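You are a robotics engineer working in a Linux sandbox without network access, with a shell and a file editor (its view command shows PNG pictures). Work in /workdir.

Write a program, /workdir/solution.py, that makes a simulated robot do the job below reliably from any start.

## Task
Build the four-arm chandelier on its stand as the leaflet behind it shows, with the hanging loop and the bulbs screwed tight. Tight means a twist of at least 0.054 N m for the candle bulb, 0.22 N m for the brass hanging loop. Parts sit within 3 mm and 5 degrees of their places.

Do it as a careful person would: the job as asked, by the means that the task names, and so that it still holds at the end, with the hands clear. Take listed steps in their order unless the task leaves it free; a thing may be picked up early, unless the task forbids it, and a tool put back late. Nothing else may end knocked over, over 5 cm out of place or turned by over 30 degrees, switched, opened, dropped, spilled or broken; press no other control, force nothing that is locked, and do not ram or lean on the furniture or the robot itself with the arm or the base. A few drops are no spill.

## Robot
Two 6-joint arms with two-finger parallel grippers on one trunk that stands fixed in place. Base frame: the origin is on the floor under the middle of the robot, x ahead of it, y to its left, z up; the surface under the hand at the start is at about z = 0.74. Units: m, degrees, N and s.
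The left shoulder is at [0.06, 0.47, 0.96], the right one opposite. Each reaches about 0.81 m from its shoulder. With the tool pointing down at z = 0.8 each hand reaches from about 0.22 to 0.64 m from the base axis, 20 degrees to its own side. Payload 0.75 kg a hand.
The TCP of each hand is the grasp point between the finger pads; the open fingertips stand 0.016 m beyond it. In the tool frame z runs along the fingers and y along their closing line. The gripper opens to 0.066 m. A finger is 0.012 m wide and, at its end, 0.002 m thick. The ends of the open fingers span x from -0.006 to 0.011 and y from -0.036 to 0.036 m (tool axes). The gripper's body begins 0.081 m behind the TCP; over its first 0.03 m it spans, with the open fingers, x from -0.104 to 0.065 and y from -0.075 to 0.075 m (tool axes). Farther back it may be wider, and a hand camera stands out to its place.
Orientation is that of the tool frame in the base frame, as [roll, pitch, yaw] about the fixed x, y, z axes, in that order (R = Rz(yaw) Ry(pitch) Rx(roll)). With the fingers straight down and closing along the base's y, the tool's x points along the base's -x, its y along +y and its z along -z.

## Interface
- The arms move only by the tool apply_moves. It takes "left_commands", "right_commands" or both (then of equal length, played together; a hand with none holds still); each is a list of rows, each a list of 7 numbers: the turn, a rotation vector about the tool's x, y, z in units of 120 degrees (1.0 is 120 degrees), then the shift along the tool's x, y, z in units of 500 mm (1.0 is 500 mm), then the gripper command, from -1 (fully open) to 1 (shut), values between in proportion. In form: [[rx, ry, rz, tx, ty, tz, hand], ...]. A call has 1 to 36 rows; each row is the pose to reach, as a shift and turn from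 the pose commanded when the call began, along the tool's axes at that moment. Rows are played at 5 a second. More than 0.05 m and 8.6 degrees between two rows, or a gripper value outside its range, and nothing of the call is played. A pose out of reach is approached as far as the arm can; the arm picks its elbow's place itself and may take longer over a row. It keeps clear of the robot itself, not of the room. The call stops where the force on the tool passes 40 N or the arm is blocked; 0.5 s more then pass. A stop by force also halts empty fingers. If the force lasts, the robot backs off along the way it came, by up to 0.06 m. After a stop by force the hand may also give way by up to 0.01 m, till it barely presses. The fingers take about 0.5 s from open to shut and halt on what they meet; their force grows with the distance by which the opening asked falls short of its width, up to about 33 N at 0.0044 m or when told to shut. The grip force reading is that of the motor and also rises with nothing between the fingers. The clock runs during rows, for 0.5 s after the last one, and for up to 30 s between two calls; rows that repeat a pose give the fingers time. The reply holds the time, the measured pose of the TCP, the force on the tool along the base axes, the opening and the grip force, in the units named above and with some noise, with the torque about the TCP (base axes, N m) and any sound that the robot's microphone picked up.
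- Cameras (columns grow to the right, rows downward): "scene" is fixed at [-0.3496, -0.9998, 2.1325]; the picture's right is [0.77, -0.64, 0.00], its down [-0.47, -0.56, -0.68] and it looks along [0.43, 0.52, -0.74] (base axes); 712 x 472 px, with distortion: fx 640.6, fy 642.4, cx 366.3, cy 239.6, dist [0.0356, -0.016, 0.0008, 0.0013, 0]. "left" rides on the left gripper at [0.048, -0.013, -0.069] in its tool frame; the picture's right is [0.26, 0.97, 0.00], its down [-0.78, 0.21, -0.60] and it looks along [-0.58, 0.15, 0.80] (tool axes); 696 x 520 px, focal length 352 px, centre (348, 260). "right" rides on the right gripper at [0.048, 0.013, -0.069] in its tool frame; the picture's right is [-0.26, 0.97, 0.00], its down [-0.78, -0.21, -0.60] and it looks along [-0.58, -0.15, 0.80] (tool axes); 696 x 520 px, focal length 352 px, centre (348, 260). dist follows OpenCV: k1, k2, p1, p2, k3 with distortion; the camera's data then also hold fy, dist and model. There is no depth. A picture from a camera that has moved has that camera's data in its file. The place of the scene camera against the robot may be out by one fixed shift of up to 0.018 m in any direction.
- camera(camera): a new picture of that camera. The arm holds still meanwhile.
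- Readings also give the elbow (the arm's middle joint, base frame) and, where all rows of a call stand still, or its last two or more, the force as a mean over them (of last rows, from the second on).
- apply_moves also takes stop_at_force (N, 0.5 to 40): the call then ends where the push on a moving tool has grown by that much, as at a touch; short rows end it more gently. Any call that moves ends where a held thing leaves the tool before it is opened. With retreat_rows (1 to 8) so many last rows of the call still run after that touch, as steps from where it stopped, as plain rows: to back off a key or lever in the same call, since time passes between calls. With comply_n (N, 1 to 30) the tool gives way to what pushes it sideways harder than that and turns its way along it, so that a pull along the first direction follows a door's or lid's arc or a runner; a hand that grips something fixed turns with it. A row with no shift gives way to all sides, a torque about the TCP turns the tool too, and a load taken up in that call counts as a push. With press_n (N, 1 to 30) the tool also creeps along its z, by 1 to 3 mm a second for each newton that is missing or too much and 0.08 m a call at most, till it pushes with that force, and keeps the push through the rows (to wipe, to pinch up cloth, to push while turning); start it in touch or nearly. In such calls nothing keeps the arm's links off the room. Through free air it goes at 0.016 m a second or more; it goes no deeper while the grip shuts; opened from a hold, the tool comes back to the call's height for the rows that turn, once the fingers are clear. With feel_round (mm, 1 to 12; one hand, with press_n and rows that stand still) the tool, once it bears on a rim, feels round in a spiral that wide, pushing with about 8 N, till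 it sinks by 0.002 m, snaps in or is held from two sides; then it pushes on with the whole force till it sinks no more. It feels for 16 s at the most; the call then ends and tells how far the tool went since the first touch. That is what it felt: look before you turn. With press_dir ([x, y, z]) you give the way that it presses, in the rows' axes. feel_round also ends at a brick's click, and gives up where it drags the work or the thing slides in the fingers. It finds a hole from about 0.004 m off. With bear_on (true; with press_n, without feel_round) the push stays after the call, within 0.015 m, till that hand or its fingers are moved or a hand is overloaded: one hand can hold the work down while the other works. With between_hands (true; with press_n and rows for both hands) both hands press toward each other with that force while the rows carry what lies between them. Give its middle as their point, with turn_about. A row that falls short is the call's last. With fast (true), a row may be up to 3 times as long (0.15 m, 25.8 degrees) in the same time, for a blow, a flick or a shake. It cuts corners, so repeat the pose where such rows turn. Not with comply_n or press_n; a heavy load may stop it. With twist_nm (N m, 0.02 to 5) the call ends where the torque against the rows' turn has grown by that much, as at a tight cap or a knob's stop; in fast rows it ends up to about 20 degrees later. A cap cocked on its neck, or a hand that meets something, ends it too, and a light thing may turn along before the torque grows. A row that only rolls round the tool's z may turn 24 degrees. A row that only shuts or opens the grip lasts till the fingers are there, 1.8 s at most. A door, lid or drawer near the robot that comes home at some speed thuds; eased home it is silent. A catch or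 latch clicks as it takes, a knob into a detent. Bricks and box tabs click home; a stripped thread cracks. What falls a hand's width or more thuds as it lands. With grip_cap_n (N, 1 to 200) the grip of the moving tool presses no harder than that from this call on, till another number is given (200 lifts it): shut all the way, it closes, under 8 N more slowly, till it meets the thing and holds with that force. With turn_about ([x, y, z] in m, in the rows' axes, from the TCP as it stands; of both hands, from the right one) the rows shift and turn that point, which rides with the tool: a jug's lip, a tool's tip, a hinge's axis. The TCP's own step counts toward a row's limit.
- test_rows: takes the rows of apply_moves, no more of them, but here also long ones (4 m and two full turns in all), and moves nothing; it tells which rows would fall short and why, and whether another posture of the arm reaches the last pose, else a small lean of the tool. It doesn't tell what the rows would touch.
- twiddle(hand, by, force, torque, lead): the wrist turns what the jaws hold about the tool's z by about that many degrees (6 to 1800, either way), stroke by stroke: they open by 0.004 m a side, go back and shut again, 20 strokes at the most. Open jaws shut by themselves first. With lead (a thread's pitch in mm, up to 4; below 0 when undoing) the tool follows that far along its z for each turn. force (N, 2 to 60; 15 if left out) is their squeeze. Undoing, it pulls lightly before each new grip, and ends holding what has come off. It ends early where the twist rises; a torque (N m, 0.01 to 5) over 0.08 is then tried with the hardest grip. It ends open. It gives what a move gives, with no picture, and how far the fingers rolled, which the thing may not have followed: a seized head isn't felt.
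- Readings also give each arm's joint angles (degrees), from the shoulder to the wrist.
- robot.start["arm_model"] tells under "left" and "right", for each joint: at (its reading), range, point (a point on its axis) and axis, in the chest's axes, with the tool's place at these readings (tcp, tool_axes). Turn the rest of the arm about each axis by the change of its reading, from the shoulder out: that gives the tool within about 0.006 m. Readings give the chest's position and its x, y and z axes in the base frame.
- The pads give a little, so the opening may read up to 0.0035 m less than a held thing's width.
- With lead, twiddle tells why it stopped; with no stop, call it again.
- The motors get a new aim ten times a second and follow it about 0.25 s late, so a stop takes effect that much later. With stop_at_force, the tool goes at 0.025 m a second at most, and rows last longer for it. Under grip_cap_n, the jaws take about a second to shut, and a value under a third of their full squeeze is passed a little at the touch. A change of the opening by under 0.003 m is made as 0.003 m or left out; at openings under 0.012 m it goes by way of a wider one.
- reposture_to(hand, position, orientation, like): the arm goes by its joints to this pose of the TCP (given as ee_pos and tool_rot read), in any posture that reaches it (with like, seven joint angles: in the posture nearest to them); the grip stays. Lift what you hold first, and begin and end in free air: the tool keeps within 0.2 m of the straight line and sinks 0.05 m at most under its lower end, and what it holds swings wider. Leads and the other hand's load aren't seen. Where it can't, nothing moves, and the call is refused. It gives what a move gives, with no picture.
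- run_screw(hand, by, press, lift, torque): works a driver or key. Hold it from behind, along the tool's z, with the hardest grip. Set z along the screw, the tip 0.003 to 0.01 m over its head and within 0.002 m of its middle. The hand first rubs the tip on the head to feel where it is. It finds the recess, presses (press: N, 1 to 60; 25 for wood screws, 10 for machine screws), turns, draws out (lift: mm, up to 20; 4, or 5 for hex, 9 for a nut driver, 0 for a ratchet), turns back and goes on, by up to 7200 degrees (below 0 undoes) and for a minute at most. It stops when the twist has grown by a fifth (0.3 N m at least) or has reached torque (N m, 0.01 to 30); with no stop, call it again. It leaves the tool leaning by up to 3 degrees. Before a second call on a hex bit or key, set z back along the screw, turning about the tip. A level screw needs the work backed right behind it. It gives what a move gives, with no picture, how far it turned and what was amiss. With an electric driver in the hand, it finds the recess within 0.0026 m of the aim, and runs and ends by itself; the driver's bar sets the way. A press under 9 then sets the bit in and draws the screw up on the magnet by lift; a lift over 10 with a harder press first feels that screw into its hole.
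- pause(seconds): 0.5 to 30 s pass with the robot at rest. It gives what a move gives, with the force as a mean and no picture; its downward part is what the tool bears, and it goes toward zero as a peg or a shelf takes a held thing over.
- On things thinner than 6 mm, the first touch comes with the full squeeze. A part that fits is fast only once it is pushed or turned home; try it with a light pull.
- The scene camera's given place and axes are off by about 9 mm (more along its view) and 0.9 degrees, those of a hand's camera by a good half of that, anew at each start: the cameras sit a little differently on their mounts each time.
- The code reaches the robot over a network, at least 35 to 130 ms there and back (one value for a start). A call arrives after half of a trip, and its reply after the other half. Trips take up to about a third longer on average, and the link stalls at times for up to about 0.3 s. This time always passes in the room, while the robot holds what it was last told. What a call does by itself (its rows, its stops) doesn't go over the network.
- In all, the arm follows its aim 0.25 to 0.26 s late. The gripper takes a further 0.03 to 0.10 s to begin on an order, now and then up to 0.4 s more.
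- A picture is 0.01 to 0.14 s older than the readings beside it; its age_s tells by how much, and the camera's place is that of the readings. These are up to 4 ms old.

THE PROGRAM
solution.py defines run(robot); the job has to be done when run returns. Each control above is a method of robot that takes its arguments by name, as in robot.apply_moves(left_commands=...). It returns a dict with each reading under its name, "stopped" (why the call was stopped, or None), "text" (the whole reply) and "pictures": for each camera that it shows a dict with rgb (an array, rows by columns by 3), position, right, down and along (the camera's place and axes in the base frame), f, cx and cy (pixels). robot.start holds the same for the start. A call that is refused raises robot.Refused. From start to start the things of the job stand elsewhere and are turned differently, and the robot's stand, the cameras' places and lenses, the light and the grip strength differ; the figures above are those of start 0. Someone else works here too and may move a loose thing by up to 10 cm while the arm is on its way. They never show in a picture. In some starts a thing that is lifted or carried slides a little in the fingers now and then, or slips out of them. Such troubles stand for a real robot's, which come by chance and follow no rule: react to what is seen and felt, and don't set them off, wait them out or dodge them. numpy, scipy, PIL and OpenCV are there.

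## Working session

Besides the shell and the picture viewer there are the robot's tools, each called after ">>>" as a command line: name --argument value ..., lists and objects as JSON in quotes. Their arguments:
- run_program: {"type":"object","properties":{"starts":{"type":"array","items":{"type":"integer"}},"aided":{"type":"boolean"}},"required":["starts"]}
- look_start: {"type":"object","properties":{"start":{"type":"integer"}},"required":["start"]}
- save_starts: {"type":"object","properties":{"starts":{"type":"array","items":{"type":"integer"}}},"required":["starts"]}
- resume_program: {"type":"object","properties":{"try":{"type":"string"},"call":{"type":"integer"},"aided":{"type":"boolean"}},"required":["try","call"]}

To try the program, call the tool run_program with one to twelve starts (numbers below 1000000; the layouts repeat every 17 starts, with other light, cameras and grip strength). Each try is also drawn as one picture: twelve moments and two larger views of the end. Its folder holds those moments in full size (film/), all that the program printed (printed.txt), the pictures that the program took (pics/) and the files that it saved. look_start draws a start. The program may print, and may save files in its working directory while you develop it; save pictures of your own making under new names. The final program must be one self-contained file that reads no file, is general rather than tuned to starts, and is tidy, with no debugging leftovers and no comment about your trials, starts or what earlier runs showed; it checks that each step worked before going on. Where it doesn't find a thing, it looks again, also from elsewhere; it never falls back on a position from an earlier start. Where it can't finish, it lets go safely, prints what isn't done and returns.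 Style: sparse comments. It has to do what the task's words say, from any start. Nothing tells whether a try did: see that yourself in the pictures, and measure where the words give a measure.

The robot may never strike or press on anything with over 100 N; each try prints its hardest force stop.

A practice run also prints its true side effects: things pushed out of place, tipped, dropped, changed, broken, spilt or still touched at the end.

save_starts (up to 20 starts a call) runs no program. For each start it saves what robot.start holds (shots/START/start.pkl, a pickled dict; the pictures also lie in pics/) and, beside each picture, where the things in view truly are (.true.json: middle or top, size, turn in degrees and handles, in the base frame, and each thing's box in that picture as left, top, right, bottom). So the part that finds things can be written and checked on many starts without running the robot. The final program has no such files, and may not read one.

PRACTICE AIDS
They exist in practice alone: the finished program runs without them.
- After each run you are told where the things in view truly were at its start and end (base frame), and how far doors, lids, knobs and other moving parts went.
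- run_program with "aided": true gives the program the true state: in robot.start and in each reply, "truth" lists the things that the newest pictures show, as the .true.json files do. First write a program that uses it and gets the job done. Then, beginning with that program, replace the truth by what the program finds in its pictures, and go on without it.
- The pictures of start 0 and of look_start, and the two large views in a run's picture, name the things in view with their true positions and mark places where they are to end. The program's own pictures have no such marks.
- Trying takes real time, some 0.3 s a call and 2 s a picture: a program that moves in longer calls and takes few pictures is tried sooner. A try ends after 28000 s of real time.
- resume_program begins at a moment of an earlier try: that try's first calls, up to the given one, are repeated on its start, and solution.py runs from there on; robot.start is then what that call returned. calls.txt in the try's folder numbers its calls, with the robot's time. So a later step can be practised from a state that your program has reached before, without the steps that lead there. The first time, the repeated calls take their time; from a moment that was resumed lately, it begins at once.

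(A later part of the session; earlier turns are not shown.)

```bash
cd /workdir; cat dev/s85_job.py
```

```text
class Job(Handling):
    """Decides what to do next, from where the parts are."""

    def __init__(self, robot):
        super().__init__(robot)
        self.fitted, self.berth, self.seats, self.faults = {}, None, {}, []
        arms = [part for part in self.world.parts if part.kind == "arm"]
        for kind, (point, top) in SEATS.items():
            T, entry = pose(np.array(point) * MM), (top - point[2]) * MM
            if kind == "arm":
                self.seats[kind] = [Place(self.body, pose(R=rz(a)) @ T, entry, True) for a in (0, 90, 180, 270)]
            else:
                self.seats[kind] = [Place(parent, T, entry, True) for parent in (arms if point[0] else [self.body])]

    def loose(self):
        return [part for part in self.world.things(self.tray, self.body) if part not in self.fitted]

    def ghosts(self, kind):
        """The chandelier as it will be when parts of this kind are fitted, and the way of the body to its berth."""
        B, found = self.body.pose(), []
        bodies = [B]
        if self.berth is not None:
            found = [("body", pose(point)) for point in np.linspace(B[:3, 3], self.berth, 5)]
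            bodies = [pose(self.berth, rz(a) @ B[:3, :3]) for a in (0, 45)]
        for B, name in product(bodies, list(SEATS)[:list(SEATS).index(kind) + 1]):
            for k, seat in enumerate(self.seats[name]):
                found.append((name, B @ (seat.T if seat.parent is self.body else self.seats["arm"][k].T @ seat.T)))
        return found

    def spots(self, part, room, rest):
        """Free places where a part can rest for a while, upright or not, and how cramped they are."""
        step = 0.045 if rest or part.kind == "arm" else 0.0225
        points = np.vstack([grid((-0.135, -0.36), (0.14, 0.3), step),
                            grid((-0.14, -0.52), (0.09, -0.425), step) + UP * (TABLE - TRAY)])
        R = rests(part.kind)[rest]
        low = pose(-UP * (part.shape.hull @ R[2]).min() - R @ part.shape.middle * [1, 1, 0], R) if rest else np.eye(4)
        T = (pose(points)[:, None] @ twins("pan")[::3 if rest else 24] @ low).reshape(-1, 4, 4)
        X = apply(self.tray.pose() @ T, part.shape.studs)
        places = [Place(self.tray, t) for t in T[np.ptp(self.world.ground(X), axis=1) == 0]]
        if part.kind == "bulb" and not rest:
            places += [Place(self.tray, pose((x * MM, -0.3353, 0)), 14.5 * MM) for x in COLUMNS]
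        if part.kind == "arm" and not rest:
            places = [Place(self.tray, pose((x * MM, 0.36, 0), rz(-90)), 17 * MM) for x in COLUMNS]
        T, entries = np.array([place.pose() for place in places]), np.array([place.entry for place in places])
        column = np.hstack([apply(T, part.shape.studs) + UP * h for h in (3 * MM, 0.04)])
        gaps = room.gap(column + np.outer(entries, UP)[:, None], 0.0)
        bare = self.room(room.hand, without=self.world.parts, snug=[]).gap(column + UP * 2 * MM, 4 * MM) > 0
        cost = 1 - ramp(gaps, 0.008, 0.025) + (entries == 0) * (part.kind == "bulb") * 1.5
        good = (gaps > 0.008) & (bare | (entries > 0)) & (norm(T[:, :3, 3] - part.pose()[:3, 3]) > 0.015)
        return [place for place, ok in zip(places, good) if ok], cost[good]

    def direct(self, hand, part, holds, widths, seats):
        room = self.room(hand, without=[part], snug=[self.body, *self.fitted])
        costs, ways = room.puts(part.kind, holds, widths, seats)
        costs += 2.5 * (hand is self.left and part.kind == "arm")
        return costs.min(1), [partial(self.fit, hand, *ways[k]) for k in costs.argmin(1)]

    def wanted(self, hand, part, seats):
        """What it costs to fit a part with each of its grips."""
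        holds, widths = grips(part.kind)
        cost = unease(part.kind, holds)
        easy = cost < 1.5
        if seats:
            cost[easy] = self.direct(hand, part, holds[easy], widths[easy], seats)[0]
        return np.where(easy, cost, np.inf)

    def relay(self, hand, part, holds, widths, seats, rest=0, any_grip=False):
        """Putting a part down where it can be taken better: by the right hand, or an arm by the left."""
        kind, taker = part.kind, self.left if part.kind == "arm" else self.right
        later = self.room(taker, without=[part], snug=[], ghosts=self.ghosts(kind))
        now = self.room(hand, without=[part], snug=[])
        spots, cramped = self.spots(part, later, rest)
        wanted = self.wanted(self.right, part, seats)
        if kind == "arm":
            wanted = passes(kind, *grips(kind), wanted)[0].min((1, 2))
        if any_grip:
            wanted = np.minimum(wanted, 1 + (lean(grips(kind)[0] @ pose(R=DOWN)) / 45).clip(0, 2) ** 2)
        usable = np.isfinite(wanted)
        best, moves = np.full(len(holds), np.inf), [None] * len(holds)
        if not spots or not usable.any():
            return best, moves

        def costs(chosen, collide):
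            places = [spots[k] for k in chosen]
            T = np.array([place.pose() for place in places])
            takes = later.takes(kind, *(a[usable] for a in grips(kind)), T, collide)[0].min(2) + wanted[usable]
            puts, ways = now.puts(kind, holds, widths, places, collide)
            value = takes.min(1) + cramped[chosen] + norm(T[:, :3, 3] - part.pose()[:3, 3])
            return puts.reshape(len(holds), len(places), -1) + value[:, None], ways

        centres = np.array([spot.pose()[:3, 3] for spot in spots])
        rough = np.concatenate([costs(k, False)[0].min((0, 2)) for k in np.array_split(range(len(spots)), len(spots) // 10 + 1)])
        rough += 2 * (1 - ramp(norm(centres - (self.body.pose()[:3, 3] if self.berth is None else self.berth)), 0.14, 0.24))
        for count in range(16):
            if np.isinf(rough.min()) or count >= 3 and best.min() < 1.5 + count / 4:
                break
            k = rough.argmin()
            rough += 0.5 * (norm(centres - centres[k]) < 0.04)
            rough[k] = np.inf
            cost, ways = costs([k], True)
            for i in np.flatnonzero(cost.min((1, 2)) < best):
                best[i], moves[i] = cost[i].min(), partial(self.put, hand, *ways[cost[i].argmin()])
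        return best, moves

    def handover(self, hand, part, holds, widths, seats):
        wanted = self.wanted(self.right, part, seats)
        if hand is self.right:
            wanted = passes(part.kind, *grips(part.kind), wanted)[0].min((1, 2)) + 2
            wanted = np.minimum(wanted, self.wanted(self.left, part, seats))
        costs, G = passes(part.kind, holds, widths, wanted)
        return costs.min((1, 2)), [partial(self.meet, hand, cost.ravel(), G.reshape(-1, 4, 4), seats) for cost in costs]

    def choose(self, part, offers, seats):
        """The cheapest next move; offers give for each hand the costs, holds and widths that are to be had."""
        tiers = [(0, self.direct), (0.6 if part.kind == "arm" else 7, self.handover)] if seats else []
        tiers += [(6 if part.kind == "arm" else 3, self.relay), (8, partial(self.relay, any_grip=True))]
        tiers += [(9, partial(self.relay, rest=k, any_grip=True)) for k in range(1, len(rests(part.kind)))]
        tiers.sort(key=lambda tier: tier[0])
        best = (np.inf, None, None, None)
        for (toll, tier), (hand, (costs, holds, widths)) in product(tiers, offers.items()):
            k = np.flatnonzero(costs + toll + 0.5 < best[0])
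            if len(k):
                onward, moves = tier(hand, part, holds[k], widths[k], seats)
                total = costs[k] + onward + toll
                if total.min() < best[0]:
                    best = total.min(), hand, k[total.argmin()], moves[total.argmin()]
        return best

    def fetch(self, parts, seats, hands=None):
        """Picks up that one of the parts which is easiest to take on from there; False if none can be."""
        best = (np.inf,)
        for part in sorted(parts, key=lambda part: norm(part.middle() - self.body.middle())):
            (holds, widths), offers, poses = grips(part.kind), {}, {}
            for hand in hands or self.hands[::-1]:
                room = self.room(hand, snug=[part], partner=bool(hand.partner.load))
                costs, G = room.takes(part.kind, holds, widths, levelled(part.kind, part.pose()))
                offers[hand], poses[hand] = (costs.min(1), holds, widths), G[np.arange(len(G)), costs.argmin(1)]
            cost, hand, k, move = self.choose(part, offers, seats)
            if cost < best[0]:
                best = cost, hand, part, poses[hand][k], widths[k]
                note("plan", part.kind, hand.side, "cost", cost, "take", offers[hand][0][k], "grip", k, move.func.__name__)
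            if best[0] < (4 if part.kind == "arm" else 2.5):
                break
        if np.isfinite(best[0]):
            self.pick(*best[1:])
        return np.isfinite(best[0])

    def deliver(self, hand, seats):
        part = hand.load
        offer = np.zeros(1), inv(part.value)[None], np.array([hand.load_width + 1.5 * MM])
        hand.tries += 1
        cost, _, _, move = self.choose(part, {hand: offer}, seats if hand.tries <= 4 else [])
        note("deliver", part.kind, hand.side, cost, move and move.func.__name__)
        if move is None or hand.tries > 6:
            self.set_down(hand)
            raise Trouble(f"the {part.kind} cannot be brought to its place as it is held")
        move()

    def fit(self, hand, place, twin, drop):
        part = hand.load
        if not self.put(hand, place, twin, drop):
            if part.kind == "arm":
                raise Trouble("the arm does not go home")
            self.faults.append(f"a {part.kind} does not go home")
        self.fitted[part] = place

    def meet(self, giver, costs, G, seats):
        """Holds the load out where the other hand can take it, and has it taken."""
        part, taker, count = giver.load, giver.partner, 3000
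        chosen = np.argsort(costs)[:min(8, np.isfinite(costs).sum())]
        tilts = self.rng.normal(size=(count, 3)) * [1, 1, 0] * self.rng.choice([0.05, 0.3, 1.5], (count, 1))
        R = Rotation.from_rotvec(tilts).as_matrix() @ rz(self.rng.uniform(0, 360, count))
        T = pose(self.rng.uniform((0.28, -0.1, 0.84), (0.5, 0.25, 1.0), (count, 3)) - R @ part.shape.middle, R)
        total, picks = 4 * (T[:, 2, 3] - TRAY) + lean(T) / 60, np.arange(count)
        for collide in (False, True):
            P, Q = T[picks] @ inv(part.value), T[picks, None] @ G[chosen]
            cost = total[picks] + self.room(giver).effort([P, backed(P, 0.04)], giver.width + SPARE, 0.0, collide)
            slopes = np.where(lean(Q @ pose(R=DOWN)) < 75, costs[chosen], np.inf)
            cost += self.room(taker, without=[part]).effort([Q, backed(Q, 0.05)], OPEN, slopes, collide).min(1)
            cost += 3 * (1 - ramp(self.room(giver).gap(apply(T[picks], part.shape.studs), 0.0), 0.01, 0.025))
            picks, least = picks[np.argsort(cost)[:150]], cost.min()
        note("meet", least, T[picks[0], :3, 3], lean(T[picks[0]]))
        if np.isinf(least):
            raise Trouble("the hands cannot meet")
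        self.travel(giver, T[picks[0]] @ inv(part.value))
        self.watch(giver)
        if not self.fetch([part], seats, [taker]):
            raise Trouble(f"the other hand cannot take the {part.kind}")

    def holder(self):
        return next((hand for hand in self.hands if hand.load), None)

    def persist(self, step, done, attempts):
        """Repeats a step until its aim is reached."""
        for _ in range(attempts):
            try:
                if not self.body.known:
                    self.seek(["body"], 3)
                if not self.body.known:
                    raise Hopeless("the body is nowhere to be seen")
                if done():
                    return True
                step()
            except Trouble as trouble:
                print(f"Trying again: {trouble}.")
        return self.body.known and done()

    def set_aside(self, part):
        start = part.pose()[:3, 3]

        def step():
            if not part.known:
                self.seek([part.kind], 0)
            elif self.holder():
                self.deliver(self.holder(), [])
            elif not self.fetch([part], []):
                raise Trouble(f"the {part.kind} cannot be moved out of the way")

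        self.persist(step, lambda: part.known and not self.holder() and norm(part.pose()[:3, 3] - start) > 0.012, 5)
        if self.holder():
            self.set_down(self.holder())

    def stretch(self, points):
        """How hard it is for the right hand to stand upright over sockets at these points."""
        points = points * [1, 1, 0] + UP * (TRAY + 0.225)
        return ((45 - self.right.joints_for(upright("right", points))[..., 2]).clip(0) / 10) ** 2

    def sockets(self):
        return np.array([apply(self.body.pose() @ seat.T, SOCKET) for seat in self.seats["arm"]])

    def in_the_way(self, part, goals):
        start, X = self.body.pose()[:3, 3], apply(part.pose(), part.shape.studs)[:, None] * [1, 1, 0] + UP * TRAY
        along = np.clip(((X - start) * (goals - start)).sum(-1) / norm(goals - start).clip(MM) ** 2, 0, 1)
        return norm(X - start - along[..., None] * (goals - start)).min(0) < 0.076 + 0.014

    def choose_berth(self):
        start = self.body.pose()[:3, 3]
        goals = apply(self.tray.pose(), grid((-0.118, -0.19), (0.06, 0.1)))
        outward = unit((goals - SHOULDER["right"]) * [1, 1, 0])
        pegs = self.room(self.right, without=self.world.parts, snug=[])
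        cost = np.where(pegs.gap(goals[:, None] + Lathe.ring(60) * 0.081 + UP * 5 * MM, 2 * MM) > 0, 0, np.inf)
        cost += self.stretch(goals + 0.105 * outward) + 3 * norm(goals - start)
        cost += ((0.076 - self.world.tray_edge(goals)[0]).clip(0) / 0.02) ** 2
        for part in self.loose():
            crowding = 1 - ramp(norm((goals - part.middle())[:, :2]), 0.12, 0.22)
            cost += 0.4 * np.maximum(self.in_the_way(part, goals), crowding)
        note("berth", goals[cost.argmin()], "from", start, "cost", cost.min())
        return goals[cost.argmin()]

    def bring_body(self):
        """Slides the body, too heavy to lift, to where the right hand reaches straight down to all four sockets."""
        self.berth = self.choose_berth()
        for part in self.loose() * 2:
            if part.known and self.in_the_way(part, self.berth[None])[0]:
                self.set_aside(part)
        B, berth, self.berth = self.body.pose(), self.berth, None
        angle = wrap(heading(berth - SHOULDER["right"]) + 45 - heading(B[:, 0]), 90)
        motion, best = np.r_[berth - B[:3, 3], UP * angle * DEG], (np.inf,)

        def moved(T, share):
            return nudged(B, motion * share) @ inv(B) @ T

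        for hand, share in product(self.hands, (1, 0.5)):
            cost, G = self.room(hand, snug=[self.body]).takes("body", *grips("body"), B)
            cost += ((62 - hand.joints_for(G)[..., 2]).clip(0) / 10) ** 2
            stages = [moved(G, share * k / 4) for k in (1, 2, 3, 4)]
            cost = self.room(hand, without=[self.body]).effort(stages + [backed(stages[3], 0.03)], 0.02, cost + 8 * (1 - share))
            best = min(best, (cost.min(), hand, G.reshape(-1, 4, 4)[cost.argmin()], share), key=lambda entry: entry[0])
        if np.isinf(best[0]):
            raise Trouble("the body cannot be reached")
        _, hand, G, share = best
        note("drag", best[0], hand.side, lean(G @ pose(R=DOWN)), "turn", angle, "yaw to be", heading(B[:, 0]) + angle)
        self.grasp(hand, self.body, G, grips("body")[1][0])
        B = pose(self.body.pose()[:3, 3])
        path = [moved(hand.pose(), s) for s in np.linspace(0, share, int(norm(motion[:3]) / 0.006 + abs(angle) / 4) + 2)]
        if hand.follow(hand.joints_for(np.array(path[1:])), learn=False):
            lag = (path[-1] - hand.pose())[:3, 3] * [1, 1, 0]
            note("lag", lag)
            hand.play([shifted(hand.command, lag * min(0.8, 0.015 / norm(lag).clip(MM)) * k / 3) for k in (1, 2, 3, 3)])
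        self.body.put(pose(self.body.pose()[:3, 3] * [1, 1, 0] + UP * TRAY), spread(3, 3))
        self.let_go(hand)
        self.body.lose()

    def make_room(self):
        """Moves away the parts that could not be picked up from under or beside the growing chandelier."""
        for part in sorted(self.loose(), key=lambda part: norm(part.middle() - self.body.middle())):
            if part.known and part.kind != "arm" and norm((part.middle() - self.body.middle())[:2]) < 0.25:
                ghosts = self.ghosts(part.kind)
                T = levelled(part.kind, part.pose())
                others = [other for other in self.loose() if list(SEATS).index(other.kind) < list(SEATS).index(part.kind)]
                costs = [self.room(hand, without=others, snug=[part], ghosts=ghosts).takes(part.kind, *grips(part.kind), T)[0]
                         for hand in self.hands]
                column = np.vstack([apply(T, part.shape.studs) + UP * h for h in (0.02, 0.05)])
                gap = self.room(self.right, without=self.world.things(), snug=[], ghosts=ghosts).gap(column, 0.0)
                note("room", part.kind, np.min(costs), gap)
                if np.min(costs) > 2 or gap < 0.008:
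                    self.set_aside(part)

    def mount(self, kind):
        seats = [seat for seat in self.seats[kind] if seat not in self.fitted.values()]
        parts = [part for part in self.loose() if part.kind == kind]
        if self.holder():
            self.deliver(self.holder(), seats if self.holder().load.kind == kind else [])
        elif not parts:
            self.seek([kind], 3)
            if not any(part.kind == kind for part in self.loose()):
                raise Hopeless(f"the next {kind} is nowhere to be seen")
        elif not self.fetch(parts, seats):
            gaps = {other: min(norm(other.middle() - part.middle()) for part in parts)
                    for other in self.loose() if other.kind not in (kind, "arm")}
            if min(gaps.values(), default=1) < 0.1:
                self.set_aside(min(gaps, key=gaps.get))
            for part in parts:
                part.lose()
            raise Trouble(f"no {kind} can be picked up")

    def count(self, kind):
        return sum(part.kind == kind for part in self.fitted)

    def prepare(self):
        if not self.tray.known:
            self.survey()
        self.seek(list(COUNTS), 1)
        holders = apply(self.tray.pose(), np.array([(x * MM, 0.36, 0) for x in COLUMNS]))
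        for part in self.loose():
            if part.kind == "arm" and lean(part.pose()) < 30 and norm(holders - part.pose()[:3, 3]).min() > 0.012:
                self.set_aside(part)
        if not self.persist(self.bring_body, lambda: self.stretch(self.sockets()).max() < 3, 6):
            raise Hopeless("the body cannot be brought within reach")
        self.make_room()

    def assemble(self):
        for kind in SEATS:
            for count in range(COUNTS[kind]):
                if not self.persist(partial(self.mount, kind), lambda: self.count(kind) > count, 14):
                    raise Hopeless(f"the next {kind} cannot be fitted")

    def finish(self):
        for hand in sorted(self.hands, key=lambda hand: hand.load is None):
            for step in (partial(self.deliver, seats=[]), self.set_down, self.park):
                try:
                    if hand.load or step == self.park:
                        step(hand)
                except Trouble as trouble:
                    print(f"While clearing away: {trouble}.")
        self.faults += [f"{COUNTS[kind] - self.count(kind)} x {kind} not fitted" for kind in SEATS if self.count(kind) < COUNTS[kind]]
        print("Not done: " + "; ".join(self.faults) + "." if self.faults else "The chandelier is built.")


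def run(robot):
    job = Job(robot)
    try:
        job.prepare()
        job.assemble()
    except (Hopeless, Trouble, robot.Refused) as trouble:
        print(f"Giving up: {trouble}.")
    job.finish()
```

```bash
cd /workdir; cat dev/s70_plan.py; grep -n "berth\|drag\|lag" runs/029_start111/log.txt | head -40
```

```text
# ---------------------------------------------------------------- planning

SPARE, LIFT, HOVER = 10 * MM, 28 * MM, 20 * MM
SOCKET = np.array([91.1 * MM, 0, 0])
SCREWS = {"loop": 1.5 * MM, "bulb": 2.8 * MM}
# The point gripped, the turns about z and tilts of the tool, how far beyond the TCP the point lies, the width,
# and the slant of a bent tube there.
SITES = {
    "body": [((0, 0, 113), (0,), range(-60, 61, 15), 10, 9.8)],
    "arm": [((91.1, 0, 62), (60, 90, 120, 240, 270, 300), range(-90, 91, 15), 4, 18.4),
            ((7, 0, 38), (0, 180), range(-90, 91, 15), 7, 7.6), ((20, 0, 48), (0, 180), range(-90, 91, 15), 5, 7.6),
            ((0, 0, 12), (90, 270), (-105, -90, -75, 75, 90, 105), 11, 18),
            ((91.1, 0, 64), (90, 270), (-90, -75, -60, -45, 45, 60, 75, 90), 10, 18.4),
            ((39, 0, 33.3), (90, 270), (-120, -105, -90, -75, 75, 90, 105, 120), 11, 7.6, -29)],
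    "plate": [((0, 0, 6.4), (0,), range(-45, 46, 15), 11, 52.8), ((0, 0, 3), (0,), range(135, 226, 15), 11, 52.8)],
    "baluster": [((0, 0, 20), (0,), range(-165, 181, 15), 4, 45.8)],
    "bead": [((0, 0, 15), (0,), range(-90, 91, 15), 6, 33.7)],
    "loop": [((0, 0, 40), (0,), range(-60, 61, 15), 3, 7.2), ((0, 0, 32.3), (90,), range(-105, 106, 15), 11, 36.8),
             ((0, 0, 7), (0, 45, 90, 135), range(-90, 91, 15), 10, 26.2)],
    "pan": [((0, 0, 9), (0,), range(-60, 61, 15), 10, 54), ((0, 0, 8.5), (0,), range(135, 226, 15), 11, 54)],
    "sleeve": [((0, 0, 27), (0,), range(-90, 91, 15), 7, 27.1), ((0, 0, 19), (0,), (-75, -60, -45, 45, 60, 75), 10, 27.1),
               ((0, 0, 35), (0,), range(-75, 76, 15), 10, 27.1)],
    "bulb": [((0, 0, 53), (0,), range(-105, 106, 15), 3, 35.6), ((0, 0, 9), (0,), range(90, 271, 15), 10, 13.2)],
}


def site_grips(kind, point, yaws, tilts, depth, width, slant=0):
    for yaw, tilt in product(yaws, tilts):
        higher = 2.2 * abs(np.sin(2 * tilt * DEG)) * np.sign(90 - tilt) * (kind in ("plate", "pan"))
        aside = 0 if kind in SCREWS and tilt == 0 else 3.2
        T = pose((point + UP * higher) * MM, ry(slant) @ rz(yaw) @ ry(tilt) @ DOWN)
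        yield T @ pose((-aside * MM, 0, -depth * MM)), width * MM


@lru_cache(None)
def grips(kind):
    """Poses of the tool in the part's frame, and the part's width at each."""
    return tuple(np.array(column) for column in zip(*[grip for site in SITES[kind] for grip in site_grips(kind, *site)]))


@lru_cache(None)
def twins(kind):
    """The turns that leave a part as it was."""
    turns = pose(R=rz(np.arange(0, 360, {"arm": 360, "loop": 180}.get(kind, 15))))
    if kind in ("sleeve", "bead"):
        return np.vstack([turns, turns @ pose(UP * SHAPES[kind].high[2], DOWN)])
    return turns


def levelled(kind, T):
    """A round part's pose, turned about its axis till its y is level."""
    return T if kind in ("arm", "loop") else T @ pose(R=rz(heading(T[2, :2])))


def unease(kind, holds):
    """How ill holds suit the fitting of a part."""
    tilt = lean(holds @ pose(R=DOWN))
    if kind in ("sleeve", "bead"):
        tilt = np.minimum(tilt, 180 - tilt)
    tip = apply(holds, np.array([[0, 0, 6 * MM]]))[:, 0]
    if kind == "arm":
        across = np.abs(holds[:, 1, 1])
        return np.where((norm(tip[:, :2] - SOCKET[:2]) < 0.012) & (tilt < 35), (tilt / 30) ** 2 + 2 * across ** 2, np.inf)
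    if kind in SCREWS:
        flat = kind == "bulb" or (np.abs(holds[:, 1, 1]) > 0.9) & (tip[:, 2] > 0.025)
        return np.where((tilt < 20) & flat, (tilt / 10) ** 2, np.inf)
    return np.where(tilt < 95, (tilt / 45) ** 2, np.inf)


def backed(T, distance):
    return T @ pose((0, 0, -distance))


def spun(T, point, angle):
    """T turned about the upright through a point."""
    return pose(point) @ pose(R=rz(angle)) @ pose(-point) @ T


class Place:
    """Where a part comes to rest in the frame of a thing, and how far above that its guide begins."""

    def __init__(self, parent, T, entry=0.0, final=False):
        self.parent, self.T, self.entry, self.final = parent, T, entry, final

    def pose(self):
        return self.parent.pose() @ self.T

    def tool(self, load, height, pitch=0.0):
        """The pose of the tool that holds its load so high above the place."""
        return shifted(self.pose() @ pose(R=ry(-pitch)), UP * height) @ inv(load.value)

    def height(self, part):
        return part.pose()[2, 3] - self.pose()[2, 3]


class Room:
    """What a hand has to keep clear of. It may come close to the ground and to the snug things."""

    def __init__(self, world, hand, without=(), snug=None, ghosts=(), partner=False):
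        self.hand, self.items, self.floor = hand, [], snug is not None
        for thing in world.obstacles(hand.load, *without):
            self.add(thing.shape.solids, thing.pose(), self.floor and (thing in snug or thing is world.tray))
        for kind, T in ghosts:
            self.add(SHAPES[kind].solids, T)
        self.add(FURNITURE, np.eye(4))
        if world.leaflet is not None:
            self.add([LEAFLET], world.leaflet)
        if partner:
            other = hand.partner
            X, radii = other.balls(other.q, other.width)
            back, width, arm = inv(other.pose()), other.width, X[-4:]
            self.items.append((lambda Y: np.minimum(gripper_distance(apply(back, Y), width),
                                                    norm(Y[:, None] - arm).min(1) - 0.05) - 4 * MM,
                               X.min(0) - 0.05, X.max(0) + 0.05, False))

    def add(self, solids, T, snug=False):
        for solid in solids:
            if not getattr(solid, "flat", False):
                corners = apply(T, solid.corners)
                self.items.append((placed(solid, T), corners.min(0), corners.max(0), snug))

    def gap(self, X, radii):
        """For each set of balls, the least distance to anything, up to 25 mm."""
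        shape, radii = X.shape[:-1], np.broadcast_to(radii, X.shape[:-1]).ravel()
        X = X.reshape(-1, 3)
        low, high = (np.ascontiguousarray(X.T) + sign * (radii + 0.025) for sign in (-1, 1))
        gaps = np.minimum(X[:, 2] - radii - TABLE, 0.025)
        if self.floor:
            gaps[gaps > 0] = 0.025
        for distance, a, b, snug in self.items:
            k = np.flatnonzero((high[1] > a[1]) & (low[1] < b[1]) & (low[2] < b[2]) & (high[0] > a[0]) & (low[0] < b[0]))
            if len(k):
                d = distance(X[k]) - radii[k]
                gaps[k] = np.minimum(gaps[k], np.where(snug & (d > 0), 1, d))
        return gaps.reshape(shape).min(-1)

    def effort(self, stages, width, cost=0.0, collide=True):
        """Adds to cost how awkward and how tight it is to take the tool through the stages."""
        joints = [self.hand.joints_for(T) for T in stages]
        cost = cost + np.max([strain(q) for q in joints], axis=0)
        cost = cost + sum(4 * (np.abs(joints[0] - q).max(-1) < 12) for q in self.hand.shunned)
        width, tight = np.broadcast_to(np.minimum(width, OPEN), cost.shape), np.zeros(cost.shape)
        for q in joints if collide else []:
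            left = np.isfinite(cost + tight)
            for k in np.array_split(np.flatnonzero(left), left.sum() // 600 + 1):
                gap = self.gap(*self.hand.balls(q.reshape(-1, 6)[k], width.ravel()[k]))
                tight.flat[k] = np.maximum(tight.flat[k], np.where(gap > 0, 2 * (1 - ramp(gap, 0, 0.012)) ** 2, np.inf))
        return cost + tight

    def takes(self, kind, holds, widths, T, collide=True):
        """Costs and poses of the tool for picking a part up, by hold and by twin."""
        G = T[..., None, None, :, :] @ twins(kind) @ holds[:, None]
        slope = lean(G @ pose(R=DOWN))
        cost = np.where(slope < 80, (slope / 60) ** 2, np.inf) + 3 * G[..., 2, 1] ** 2
        cost += 6 * (np.abs(G[..., 2, 1]) > 0.4) * (kind == "arm")
        stages = [G, backed(G, 0.022), backed(G, 0.045), shifted(G, UP * LIFT)]
        return self.effort(stages, widths[:, None] + SPARE, cost, collide), G

    def puts(self, kind, holds, widths, places, collide=True):
        """Costs of putting a part down by hold and by way, and the ways as (place, twin, drop)."""
        turns = twins("pan" if kind == "loop" and lean(places[0].T) < 5 else kind)
        falls = kind not in ("arm", *SCREWS)
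        ways = [(place, turn, drop) for place in places for turn in turns
                for drop in ((0, 0.012, 0.024) if falls and place.entry > 0.03 else (0,))]
        rests = {place: place.pose() for place in places}
        T = np.array([shifted(rests[place] @ turn, UP * drop) for place, turn, drop in ways])
        rise, drops = np.array([(place.entry + HOVER - drop, drop) for place, _, drop in ways]).T
        P = shifted(T, UP * 2.5 * MM * (not places[0].entry)) @ holds[:, None]
        stages = [P, backed(P, 0.025), shifted(P, UP * rise[:, None] / 2), shifted(P, UP * rise[:, None])]
        cost = 30 * drops + np.where(lean(P @ pose(R=DOWN)) < 95, 0, np.inf)
        if places[0].final:
            cost = cost + unease(kind, holds)[:, None]
            if kind in SCREWS:
                stages += [spun(P, T[:, :3, 3], -angle) for angle in range(30, 241, 30)]
        return self.effort(stages, widths[:, None] + SPARE, cost, collide), ways

    def route(self, goal):
        """Joint angles along a curve to the goal that keeps its distance from everything, or None."""
        hand, rng, t = self.hand, np.random.default_rng(0), np.linspace(0, 1, 41)[:, None]
        start, width, best = hand.q, hand.width if hand.load else max(hand.width, hand.asked), (np.inf, None)
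        straight = start + (goal - start) * t * t * (3 - 2 * t)
        low, high = np.minimum(JOINTS[0], start), np.maximum(JOINTS[1], start)
        for size in (0, 6, 12, 20, 30, 42, 20, 30):
            bends = rng.normal(size=(2, 14 if size else 1, 1, 6)) * [0.45, 0.45, 0.6, 0.4, 0.5, 0.4] + [0, -1, 0.5, 0, 0.4, 0]
            paths = np.clip(straight + size * 3 * t * (1 - t) * ((1 - t) * bends[0] + t * bends[1]), low, high)
            X, radii = hand.balls(paths, width, hand.load)
            gaps = self.gap(X, radii)
            gone = np.cumsum(norm(np.diff(X, axis=1, prepend=X[:, :1]))[..., :8].mean(-1), axis=1)
            wanted = np.minimum(gaps[:, :1] - MM + 0.15 * gone, gaps[:, -1:] - MM + 0.15 * (gone[:, -1:] - gone))
            short = (np.minimum(wanted, 0.02) - gaps).max(1).clip(0)
            touches = gaps.min(1) < np.minimum(gaps[:, [0, -1]].min(1), 4 * MM) - MM
            cost = np.where(touches, np.inf, gone[:, -1] + 60 * short)
            best = min(best, (cost.min(), paths[cost.argmin()]), key=lambda entry: entry[0])
            if np.isfinite(cost.min()) and short[cost.argmin()] == 0:
                break
        return None if best[1] is None else paced(hand, best[1])


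def paced(hand, path):
    """The path in rows that start and end gently."""
    T = hand.pose(path)
    turns = norm(turn_vector(T[1:, :3, :3] @ T[:-1, :3, :3].swapaxes(1, 2))) / DEG
    rows = np.max([norm(np.diff(T[:, :3, 3], axis=0)) / (0.03 if hand.load else 0.04), turns / 7.5,
                   np.abs(np.diff(path, axis=0)).max(1) / 8], axis=0)
    marks = np.r_[0, np.cumsum(rows + 1e-6)]
    count = int(marks[-1]) + 3
    paces = np.minimum(np.minimum(np.arange(1, count + 1), np.arange(count, 0, -1)) / 2.5, 1)
    return np.transpose([np.interp(np.cumsum(paces) / paces.sum() * marks[-1], marks, q) for q in path.T])


def passes(kind, holds, widths, wanted):
    """Costs of taking a part out of the other hand by its hold, by grip and by twin, and the grips."""
    takers, spans = grips(kind)
    G = twins(kind) @ takers[:, None]
    costs = np.full((len(holds), *G.shape[:2]), np.inf)
    k = np.flatnonzero(np.isfinite(wanted))
    X = np.concatenate([apply(backed(G[k], back), opened(np.minimum(spans[k, None] + SPARE, OPEN))) for back in (0, 0.025)], -2)
    for cost, hold, width in zip(costs, holds, widths):
        gap = (gripper_distance(apply(inv(hold), X), width + SPARE) - np.tile(RADII, 2)).min(-1)
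        cost[k] = wanted[k, None] + np.where(gap > 4 * MM, 3 * (1 - ramp(gap, 0, 0.03)) ** 2, np.inf)
    return costs, G
103:[ 119 #57] berth [ 0.418 -0.222  0.752] from [ 0.585 -0.048  0.752] cost 6.4989
131:[ 168 #87] drag 0.6137 right 44.9321 turn 33.4596 yaw to be -10.2998
139:[ 193 #97] lag [-0.004 -0.004 -0.   ]
148:[ 212 #106] berth [ 0.418 -0.222  0.752] from [ 0.42  -0.207  0.752] cost 4.7697
149:[ 212 #106] drag 0.0000 right 0.1085 turn -42.4757 yaw to be -10.2994
156:[ 231 #114] lag [-0.002 -0.006 -0.   ]
165:[ 252 #123] berth [ 0.418 -0.222  0.752] from [ 0.421 -0.221  0.752] cost 4.7179
166:[ 252 #123] drag 0.0000 right 0.0555 turn -33.8775 yaw to be -10.2965
176:[ 274 #134] lag [-0.002 -0.001  0.   ]
185:[ 292 #143] berth [ 0.423 -0.222  0.752] from [ 0.421 -0.221  0.752] cost 4.5136
186:[ 292 #143] drag 0.0000 right 0.0616 turn -34.0923 yaw to be -10.6504
191:[ 307 #149] lag [0.001 0.001 0.   ]
200:[ 323 #158] berth [ 0.418 -0.222  0.752] from [ 0.421 -0.221  0.752] cost 4.6769
201:[ 323 #158] drag 0.0000 right 0.1078 turn -33.7156 yaw to be -10.2882
206:[ 340 #164] lag [-0.001 -0.001  0.   ]
215:[ 358 #173] berth [ 0.418 -0.222  0.752] from [ 0.421 -0.221  0.752] cost 4.8155
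216:[ 358 #173] drag 0.0000 right 0.1447 turn -33.8267 yaw to be -10.2891
221:[ 372 #179] lag [-0.001 -0.001  0.   ]
```

```bash
cd /workdir; cat dev/s80_job.py
```

```text
# ---------------------------------------------------------------- the job

# In the leaflet's order: where a part rests in the frame of the body or an arm, and the height of its guide's top.
SEATS = {"arm": ((29, 0, 64.4), 87.3), "plate": ((0, 0, 87.7), 193), "baluster": ((0, 0, 99.7), 193),
         "bead": ((0, 0, 151.7), 193), "loop": ((0, 0, 189.4), 193), "pan": ((91.1, 0, 38.4), 83.4),
         "sleeve": ((91.1, 0, 41.3), 83.4), "bulb": ((91.1, 0, 70.9), 83.4)}
THREAD = 7.8 * MM
SQUEEZE = {"bulb": 15}
# Degrees run in briskly, degrees a step from there on, the rise of the twist that ends a stroke, and the reading
# at which a part is tight with room for the wrist's friction.
TWISTS = {"loop": (1700, 5, 0.12, 0.38), "bulb": (980, 2.5, 0.06, 0.2)}
# An arm goes in with its socket high and against the outer wall of its slot: the other way round it wedges.
PITCH, OUTWARD = 1.5, 0.8 * MM
# Places of the tool with their yaw and tilt, from which the whole tray and the table round it are seen.
SURVEY = {"left": [((0.42, 0.40, 1.04), -80, -5), ((0.30, 0.30, 1.05), 0, -5), ((0.46, 0.30, 1.04), 10, 0),
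                   ((0.36, 0.12, 1.03), 60, -10), ((0.42, 0.10, 1.02), -20, 10), ((0.30, 0.05, 1.04), -10, -5)],
          "right": [((0.42, -0.50, 1.04), 80, -8), ((0.30, -0.42, 1.05), -5, -5), ((0.48, -0.40, 1.04), 0, 0),
                    ((0.40, -0.22, 1.03), -65, -10), ((0.45, -0.16, 1.02), 20, 12), ((0.30, -0.13, 1.05), 10, -5)]}


def note(*words):
    pass


def upright(side, points):
    """Poses of the tool that point straight down and face away from the shoulder."""
    return pose(points, rz(heading(points - SHOULDER[side])) @ DOWN)


def grid(low, high, step=5 * MM):
    return np.mgrid[low[0]:high[0]:step, low[1]:high[1]:step, 0:1].reshape(3, -1).T


class Eyes:
    """Moves the hands through free air and keeps the world up to date."""

    def __init__(self, robot):
        self.world = World()
        self.body, self.tray = self.world.body, self.world.tray
        self.left, self.right = self.hands = [Hand(robot, self.world.belief, side) for side in SHOULDER]
        self.left.partner, self.right.partner = self.right, self.left
        self.rng = np.random.default_rng(0)
        self.home = {h: upright(h.side, np.array([0.25, -0.42 * MIRROR[h.side], 1.06])) for h in self.hands}

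    def room(self, hand, **options):
        return Room(self.world, hand, **options)

    def travel(self, hand, T):
        if not hand.partner.load and T is not self.home[hand]:
            self.park(hand.partner)
        if not hand.exact:
            hand.anchor()
        goal = hand.joints_for(T)
        path = self.room(hand, partner=True).route(goal)
        if path is None:
            self.withdraw(hand)
            path = self.room(hand, partner=True).route(goal)
        if path is None or not hand.follow(path):
            hand.shunned.append(goal)
            self.withdraw(hand)
            raise Trouble("the way is blocked")
        self.feel(hand)

    def park(self, hand):
        if norm(twist_between(hand.pose(), self.home[hand])[:3]) > 0.05:
            self.travel(hand, self.home[hand])

    def withdraw(self, hand):
        """Backs out of a tight place along the freest straight line."""
        T = hand.pose()
        inward = unit((SHOULDER[hand.side] - T[:3, 3]) * [1, 1, 0])
        ways = unit(np.array([-T[:3, 2], UP - T[:3, 2], UP, inward / 2 - T[:3, 2], inward + UP, inward, -T[:3, 0], T[:3, 0]]))
        steps = np.vstack([ways * length for length in (0.05, 0.03, 0.012)])
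        q = hand.joints_for(shifted(T, steps[:, None] * np.linspace(0.1, 1, 8)[:, None]))
        gaps = self.room(hand, partner=True).gap(*hand.balls(q, hand.width, hand.load))
        cost = ((1 - gaps / 0.008).clip(0) ** 2).max(1) - 15 * gaps[:, -1] + np.arange(len(steps)) * 0.04
        hand.slide(shifted(T, steps[(cost + np.minimum(strain(q).max(1) / 5, 9)).argmin()]), 0.015, learn=False)

    def feel(self, hand):
        if hand.load and hand.width < hand.load_width - 4 * MM:
            part, hand.load = hand.load, None
            part.lose()
            hand.jaws(min(hand.load_width + SPARE, OPEN))
            raise Trouble(f"the {part.kind} slipped out of the fingers")

    def viewpoints(self, point, distances=(0.25, 0.33)):
        """Hands and poses from which a point is seen, each from another side."""
        turns = (rz(np.arange(0, 360, 20))[:, None] @ ry(np.arange(-30, 16, 15)) @ DOWN).reshape(-1, 3, 3)
        options, costs, sights = [], [], []
        for hand, distance in product(self.hands, distances):
            if not hand.load:
                sight = turns @ unit(np.array([-0.42, -0.11 * MIRROR[hand.side], 0.9]))
                T = pose(point - sight * distance - turns @ hand.mount[:3, 3], turns)
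                room = self.room(hand, partner=bool(hand.partner.load))
                blocked = room.gap(point - sight[:, None] * np.linspace(0.06, distance, 20)[:, None], 0.0) < 0.01
                costs.append(room.effort([T], OPEN, blocked + 3 * distance + 2 * norm(T[:, :3, 3] - hand.pose()[:3, 3])))
                options += [(hand, t) for t in T]
                sights.append(sight)
        costs, sights = np.concatenate(costs), np.vstack(sights)
        costs += self.rng.random(len(costs)) * 0.3
        while np.isfinite(costs.min()):
            best = costs.argmin()
            yield options[best]
            costs += 3 * ramp(sights @ sights[best], 0.8, 1)

    def view_from(self, hand, T):
        hand.asked = OPEN
        self.travel(hand, T)
        return hand.look()

    def find(self, views, points):
        """Looks for all parts that are not known; what is found shows better where the cameras were."""
        known, doubtful = None, [part for part in self.world.parts if not part.known and part.kind in RIVALS]
        for attempt in range(3):
            if known != self.world.things():
                known = self.world.things()
                for view in views:
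                    self.world.absorb(view)
                for part in doubtful * (attempt == 1):
                    part.known = False
                Finder(self.world, views).find(self.world.parts, points)

    def survey(self, jitter=0.0):
        views = {hand: [] for hand in self.hands}
        for hand in self.hands:
            for point, yaw, tilt in SURVEY[hand.side]:
                stray = self.rng.normal(size=3) * jitter
                T = pose(point + stray * [0.03, 0.03, 0], rz(yaw + 25 * stray[2]) @ ry(-tilt) @ DOWN)
                if not hand.load and self.room(hand).effort([T[None]], OPEN)[0] < 4:
                    views[hand].append(self.view_from(hand, T))
        ordered = [view for pair in zip_longest(*views.values()) for view in pair if view]
        if not self.tray.known:
            self.tray.put(pose((0.48, -0.07, TRAY)), spread((50, 40, 0.01), (0.001, 0.001, 1.5)))
            for hand in self.hands:
                hand.cast = colour_cast(views[hand])
            for view in ordered:
                self.world.absorb(view, tray_hint(view, self.tray))
            for view in ordered:
                self.world.absorb(view)
        self.find(ordered, apply(self.tray.pose(), grid((-0.21, -0.56), (0.29, 0.5))))

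    def seek(self, kinds, surveys):
        """Looks for the parts of these kinds that are not known: round their last places, then everywhere."""
        def missing():
            return [part for part in self.world.parts if not part.known and part.kind in kinds]

        for part in missing():
            for reach in (0.12, 0.2):
                if not part.known and part.last is not None:
                    point = part.last * [1, 1, 0] + UP * (TRAY + (0.09 if part is self.body else 0.02))
                    views = [self.view_from(*option) for option in islice(self.viewpoints(point), 3)]
                    self.find(views, point + grid((-reach, -reach), (reach, reach)))
            part.confirmed = part.known
        for _ in range(surveys):
            if missing():
                self.survey(1.0)


class Handling(Eyes):
    """Takes parts and puts them down, watching each step."""

    def grasp(self, hand, part, G, width):
        hold, giver = inv(part.pose()) @ G, part.parent if part.parent in self.hands else None
        hand.asked = min(width + SPARE, OPEN)
        self.travel(hand, backed(G, 0.045))
        plays = [spread(1, 1.5), spread(4, 5)] if giver else [spread((1.5, 1.5, 0), (0, 0, 2)), spread((8, 8, 0), (0, 0, 10))]
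        view = hand.look()
        support = self.world.spot(view, part, plays)
        moved, G = twist_between(G, part.pose() @ hold), part.pose() @ hold
        note("grasp", part.kind, "support", support, "moved", moved)
        if giver:
            self.feel(giver)
        elif support < (0.25 if part.confirmed else 0.4):
            part.lose()
            raise Trouble(f"the {part.kind} is not where it was")
        elif part.kind in RIVALS and self.body not in part.carriers():
            self.identify(view, part)
        if norm(moved[:3]) > 8 * MM:
            raise Trouble(f"the {part.kind} has moved")
        if norm(twist_between(hand.pose(), backed(G, 0.045))[:3]) > 4 * MM:
            hand.slide(backed(G, 0.03))
        hand.slide(backed(G, 0.009), 0.012)
        miss = hand.settle(G, 0.8 * MM, way=G[:3, 2])
        if miss < 5 * MM:
            hand.jaws(0, grip_cap_n=SQUEEZE.get(part.kind, 200))
        note("shut", miss, "width", hand.width, "for", width)
        if miss >= 5 * MM or not -4.5 * MM < hand.width - width < 2 * MM:
            hand.shunned.append(hand.q)
            hand.jaws(min(width + SPARE, OPEN))
            self.withdraw(hand)
            if not giver:
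                part.lose()
            raise Trouble(f"the {part.kind} was not gripped well")
        lag = (inv(hand.pose()) @ G)[:3, 3] * [1, 0, 1]
        part.put(shifted(inv(hold), lag), spread(0.1, 0.1), hand)
        part.loosen(spread((1, 0.25, 1), (0.7, 1.5, 1.5)), np.zeros(3))
        hand.load, hand.load_width, hand.tries, part.confirmed = part, hand.width, 0, False
        if giver:
            self.let_go(giver)
            self.park(giver)

    def identify(self, view, part):
        """Makes sure from close by that a pan has not been taken for the plate, or the other way round."""
        part.known = False
        finder = Finder(self.world, [view])
        score, T = finder.polished(part.kind, part.pose())
        part.known = True
        if finder.lead(part.kind, T, score) < (0 if part.confirmed else 0.25 if part.kind == "plate" else 0.1):
            for other in self.world.things():
                if other.kind in RIVALS and self.body not in other.carriers():
                    other.lose()
            raise Trouble(f"what was taken for a {part.kind} is something else")

    def pick(self, hand, part, G, width):
        from_ground = part.parent not in self.hands
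        self.grasp(hand, part, G, width)
        start = hand.pose()
        if from_ground and not hand.slide(shifted(start, UP * LIFT), 0.007):
            self.feel(hand)
            hand.slide(start, learn=False)
            hand.shunned.append(hand.q)
            self.abandon(hand)
            raise Trouble(f"the {part.kind} is stuck")
        self.watch(hand)

    def watch(self, hand):
        """Finds how the load lies in the fingers, also after it has slid."""
        self.feel(hand)
        part, before, view = hand.load, hand.load.value, hand.look()
        plays = [spread((0.4, 0.05, 0.4), (0.2, 0.8, 0.6)), spread((3, 0.3, 4), (1, 8, 5)), spread((4, 0.5, 5), (8, 30, 25))]
        support = self.world.spot(view, part, plays, np.zeros(3))
        note("watch", part.kind, support, twist_between(before, part.value))
        if support < 0.2:
            part.value = before
            self.set_down(hand)
            raise Trouble(f"the {part.kind} is not recognised in the fingers")
        return view

    def locate(self, view):
        """Follows the chandelier if it has been pushed; False if it is not to be seen near its place."""
        witnesses = [part for part in self.world.things() if part.kind == "arm" and part.parent is self.body] or [self.body]
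        plays = [spread((3, 3, 0), (0, 0, 4)), spread((12, 12, 0), (0, 0, 15))]
        note("locate", view.agreement(witnesses))
        return view.agreement(witnesses) > 0.45 or self.world.spot(view, self.body, plays, witnesses=witnesses) >= UNSEEN

    def sight(self, hand, place):
        """Looks at the load and at where it is to go."""
        before = hand.load.value
        if place.final:
            self.body.loosen(spread((0.3, 0.3, 0), (0, 0, 0.4)))
        view = self.watch(hand)
        if place.final and not self.locate(view):
            self.body.lose()
            raise Trouble("the body is not where it was")
        if norm(twist_between(before, hand.load.value) / spread(8, 8)) > 1:
            raise Trouble(f"the {hand.load.kind} has slid in the fingers")

    def let_go(self, hand):
        hand.load, hand.asked, hand.way = None, min(hand.load_width + SPARE + 2 * MM, OPEN), np.zeros(6)
        hand.follow([hand.q] * 3, learn=False)
        self.withdraw(hand)

    def set_down(self, hand):
        """Lowers a load, however it lies in the fingers, onto the freest spot within reach."""
        part, room = hand.load, self.room(hand, snug=[], partner=True)
        studs = apply(part.value, part.shape.studs)
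        turns = pose(R=rz(np.arange(0, 360, 45))[:, None] @ ry(np.array([-45, 0, 45])) @ DOWN).reshape(-1, 4, 4)
        X = apply(turns, np.vstack([studs, UP * 0.018]))
        feet = np.c_[X[..., :2].mean(1), X[..., 2].min(1) - 3 * MM]
        T = shifted(turns, apply(self.tray.pose(), grid((-0.12, -0.36), (0.13, 0.3), 0.04))[:, None] - feet)
        cost = 6 * (1 - ramp(room.gap(apply(T, studs), 0.0), 0, 0.025)) + 30 * (X[..., 2].mean(1) - feet[:, 2])
        cost = room.effort([T, shifted(T, UP * 0.04)], hand.width + SPARE, cost + norm(T[..., :3, 3] - hand.pose()[:3, 3]))
        note("set down", part.kind, cost.min())
        if np.isfinite(cost.min()):
            T = T.reshape(-1, 4, 4)[cost.argmin()]
            self.travel(hand, shifted(T, UP * 0.04))
            hand.slide(shifted(T, -4 * MM * UP), learn=False, stop_at_force=20)
        self.abandon(hand)

    def abandon(self, hand):
        hand.load.attach(None)
        hand.load.lose()
        self.let_go(hand)

    def put(self, hand, place, twin, drop):
        """Puts the load in a place and sees that it is there, taking hold again if it has not gone home."""
        part, place = hand.load, Place(place.parent, place.T @ twin, place.entry, place.final)
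        self.travel(hand, place.tool(part, place.entry + HOVER))
        self.sight(hand, place)
        hold, width = inv(part.value), hand.load_width + 1.5 * MM
        for attempt in range(3):
            if attempt:
                costs, G = self.room(hand).takes(part.kind, hold[None], np.array([width]), part.pose(), False)
                if np.isinf(costs.min()):
                    break
                self.grasp(hand, part, G[0, costs.argmin()], width)
            if place.entry:
                self.insert(hand, place)
            else:
                hand.slide(place.tool(part, 4 * MM))
            hand.slide(place.tool(part, drop - 3 * MM), 7 * MM, learn=False)
            self.feel(hand)
            note("down", part.kind, "height", place.height(part), "drop", drop)
            if place.final and part.kind in SCREWS:
                return self.screw(hand, place)
            part.put(place.T, spread(0.1, 0.1), place.parent)
            self.let_go(hand)
            if self.standoff(hand, part, place) < (2.5 if place.final and part.kind == "arm" else 8) * MM:
                if place.final and part.kind != "arm":
                    part.put(place.T, spread(0.6, 0.5), place.parent)
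                return True
        return False

    def insert(self, hand, place):
        """Tries until the load is seen to be on its guide, and an arm to be home."""
        part, arm = hand.load, hand.load.kind == "arm"
        probe = max(place.entry - (0.007 if arm else 0.011), -0.005)
        for attempt in range(10):
            if place.height(part) > place.entry:
                hand.slide(place.tool(part, place.entry + 8 * MM, PITCH * arm))
                self.sight(hand, place)
                aside = place.pose()[:3, 0] * OUTWARD * arm + rz(137 * attempt) @ [MM * (attempt > 1), 0, 0]
                above = shifted(place.tool(part, place.entry + 3 * MM, PITCH * arm), aside)
                miss = hand.settle(above, 0.35 * MM, tip=part.value[:3, 3])
                if miss > 6 * MM:
                    break
                hand.slide(shifted(hand.pose(), UP * (probe - place.height(part))), 3.5 * MM, learn=False)
                note("probe", part.kind, attempt, "miss", miss, "depth", place.entry - place.height(part),
                     "off", (inv(place.pose()) @ part.pose())[:2, 3], "w", hand.width - hand.load_width)
            if self.seat(hand, place) if arm else self.sunk(hand, place)[0] > min(4 * MM, place.entry / 2):
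                return
            hand.slide(shifted(hand.pose(), UP * (place.entry + HOVER - place.height(part))), learn=False)
            if arm and self.sunk(hand, place)[0] > 2.5 * MM:
                return
            part.loosen(spread((1, 0.3, 1.5), (0.7, 3, 2)), np.zeros(3))
            if place.final:
                place.parent.loosen(spread(0.4, 0.2))
        hand.shunned.append(hand.q)
        if place.final:
            self.body.lose()
        raise Trouble(f"the {part.kind} does not go on")

    def seat(self, hand, place):
        """Pushes an arm down step by step, lifting its socket where it droops; the last of the way it falls."""
        pitch, last, enough = PITCH, 0.0, place.entry - (1.8 if place.final else 7) * MM
        for _ in range(7):
            depth, droop = self.sunk(hand, place)
            if not 2.5 * MM < depth < enough or 0.014 < depth < last + 1.5 * MM:
                return depth > 2.5 * MM
            pitch, last = min(pitch + max(droop, 0), 6), depth
            height = max(place.entry - depth - 0.01, -3 * MM)
            hand.slide(shifted(place.tool(hand.load, height, pitch), place.pose()[:3, 0] * OUTWARD), 4 * MM, learn=False)
        return last > 9 * MM

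    def sunk(self, hand, place):
        """How far the load is on its guide and how it droops; pressed, it gives way in the fingers."""
        self.feel(hand)
        belief, part = self.world.belief, hand.load
        before = belief.state()
        belief.blur(hand.ids[18:], spread(1, 0.3))
        support = self.world.spot(hand.look(), part, [spread((1, 0.3, 1.5), (3, 3, 2)), spread((3, 1, 4), (8, 8, 6))], np.zeros(3))
        depth, droop = place.entry - place.height(part), (place.pose() - part.pose())[2, 0] / DEG
        note("sunk", part.kind, support, "depth", depth, "droop", droop, "off", (inv(place.pose()) @ part.pose())[:2, 3], "w", hand.width - hand.load_width)
        belief.restore(before)
        return depth * (support > 0.25), droop

    def standoff(self, hand, part, place):
        """How high above its place a part that was let go is seen."""
        rest, views = part.value, self.viewpoints(part.middle(), (0.16, 0.22))
        plays = [spread((0.5, 0.5, 4), (1, 1, 2)), spread((2, 2, 8), (4, 4, 20))]
        if not place.entry:
            plays = [spread((1, 1, 0.3), (1, 1, 4)), spread((6, 6, 0.5), (2, 2, 20))]
        for view in (self.view_from(*next(views)) if attempt else hand.look() for attempt in range(3)):
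            part.put(rest, spread(0.1, 0.1), place.parent)
            support = self.world.spot(view, part, plays)
            miss = apply(part.value, part.shape.middle) - apply(rest, part.shape.middle)
            note("rests", part.kind, support, twist_between(rest, part.value))
            steady = not place.final or self.locate(view)
            if support > 0.38 and (not place.entry or norm(miss[:2]) < 4 * MM and miss[2] > -6 * MM):
                if not steady:
                    self.body.lose()
                return miss[2]
        part.lose()
        raise Trouble(f"the {part.kind} is not where it was put")

    def screw(self, hand, place):
        """Starts the load on its thread with one wide turn, tightens it and sees that it sits there."""
        part, angles = hand.load, np.arange(8, 310, 8)
        sinking = -UP * (2 * MM + angles[:, None] / 360 * SCREWS[part.kind])
        path = hand.joints_for(shifted(spun(hand.pose(), place.pose()[:3, 3], -angles), sinking))
        path = path[np.cumsum(np.isinf(strain(path))) == 0]
        hand.follow(path, learn=False)
        self.feel(hand)
        hand.load = None
        part.put(place.T, spread(0.5, 0.5), place.parent)
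        tight = self.tighten(hand, part.kind, place, 8.0 * len(path))
        rest = place.T @ pose(-UP * THREAD, rz(heading(place.pose()[:3, :3].T @ hand.pose()[:3, 0])))
        part.put(rest, spread(0.1, 0.1), place.parent)
        self.body.loosen(spread((2, 2, 0), (0, 0, 4)))
        self.let_go(hand)
        if tight:
            view = hand.look()
            self.world.spot(view, part, [spread(0.5, (0.5, 0.5, 8))])
            if not self.locate(view):
                self.body.lose()
        else:
            self.standoff(hand, part, place)
        return tight

    def tighten(self, hand, kind, place, turned):
        """Strokes of the wrist alone, with the tool on the thread's axis, until the twist is reached."""
        brisk, step, rise, tight = TWISTS[kind]
        holds, widths = grips(kind)
        level, width = holds[unease(kind, holds).argmin(), 2, 3] - 2 * MM, widths[unease(kind, holds).argmin()]
        for stroke in range(24):
            hand.jaws(max(width + 0.015, 0.05))
            point = place.pose()[:3, 3] + UP * (level - min(turned / 360 * SCREWS[kind], THREAD))
            if not stroke or norm(point - hand.pose()[:3, 3]) > 2.5 * MM:
                with suppress(Trouble):
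                    hand.settle(pose(point, rz(heading(-hand.pose()[:, 0])) @ DOWN), 0.7 * MM)
            roll = MIRROR[hand.side] * hand.q[5]
            back = 180 * ((roll + 165) // 180) if kind == "loop" else roll + 155
            hand.roll(-back)
            hand.jaws(0, grip_cap_n=SQUEEZE.get(kind, 200))
            if not -6 * MM < hand.width - width < 4 * MM:
                note("regrip width", hand.width)
                break
            if turned > brisk + 360:
                hand.slide(shifted(hand.pose(), -2 * MM * UP), learn=False)
            start, angle = hand.q[5], 158 - roll + back
            fast = np.clip(brisk - turned, 0, angle)
            free = all(hand.roll(span, pace, twist_nm=rise) for span, pace in ((fast, 20), (angle - fast, step)) if span > 1)
            turned += abs(hand.q[5] - start)
            note("stroke", stroke, "turned", turned, "twist", hand.twist, "free", free, "off", (hand.pose()[:3, 3] - point) * 1000)
            readings = [hand.twist]
            while (not free or readings[-1] > 0.7 * tight) and abs(hand.q[5]) < 165 and len(readings) < 12:
                hand.roll(step, rest=3)
                readings.append(hand.twist)
                note("  step", hand.twist, "lag", inverse(hand.side, hand.command)[5] - hand.q[5], "q5", hand.q[5], hand.width)
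                if np.mean(readings[-2:]) > tight:
                    return True
        return False
```

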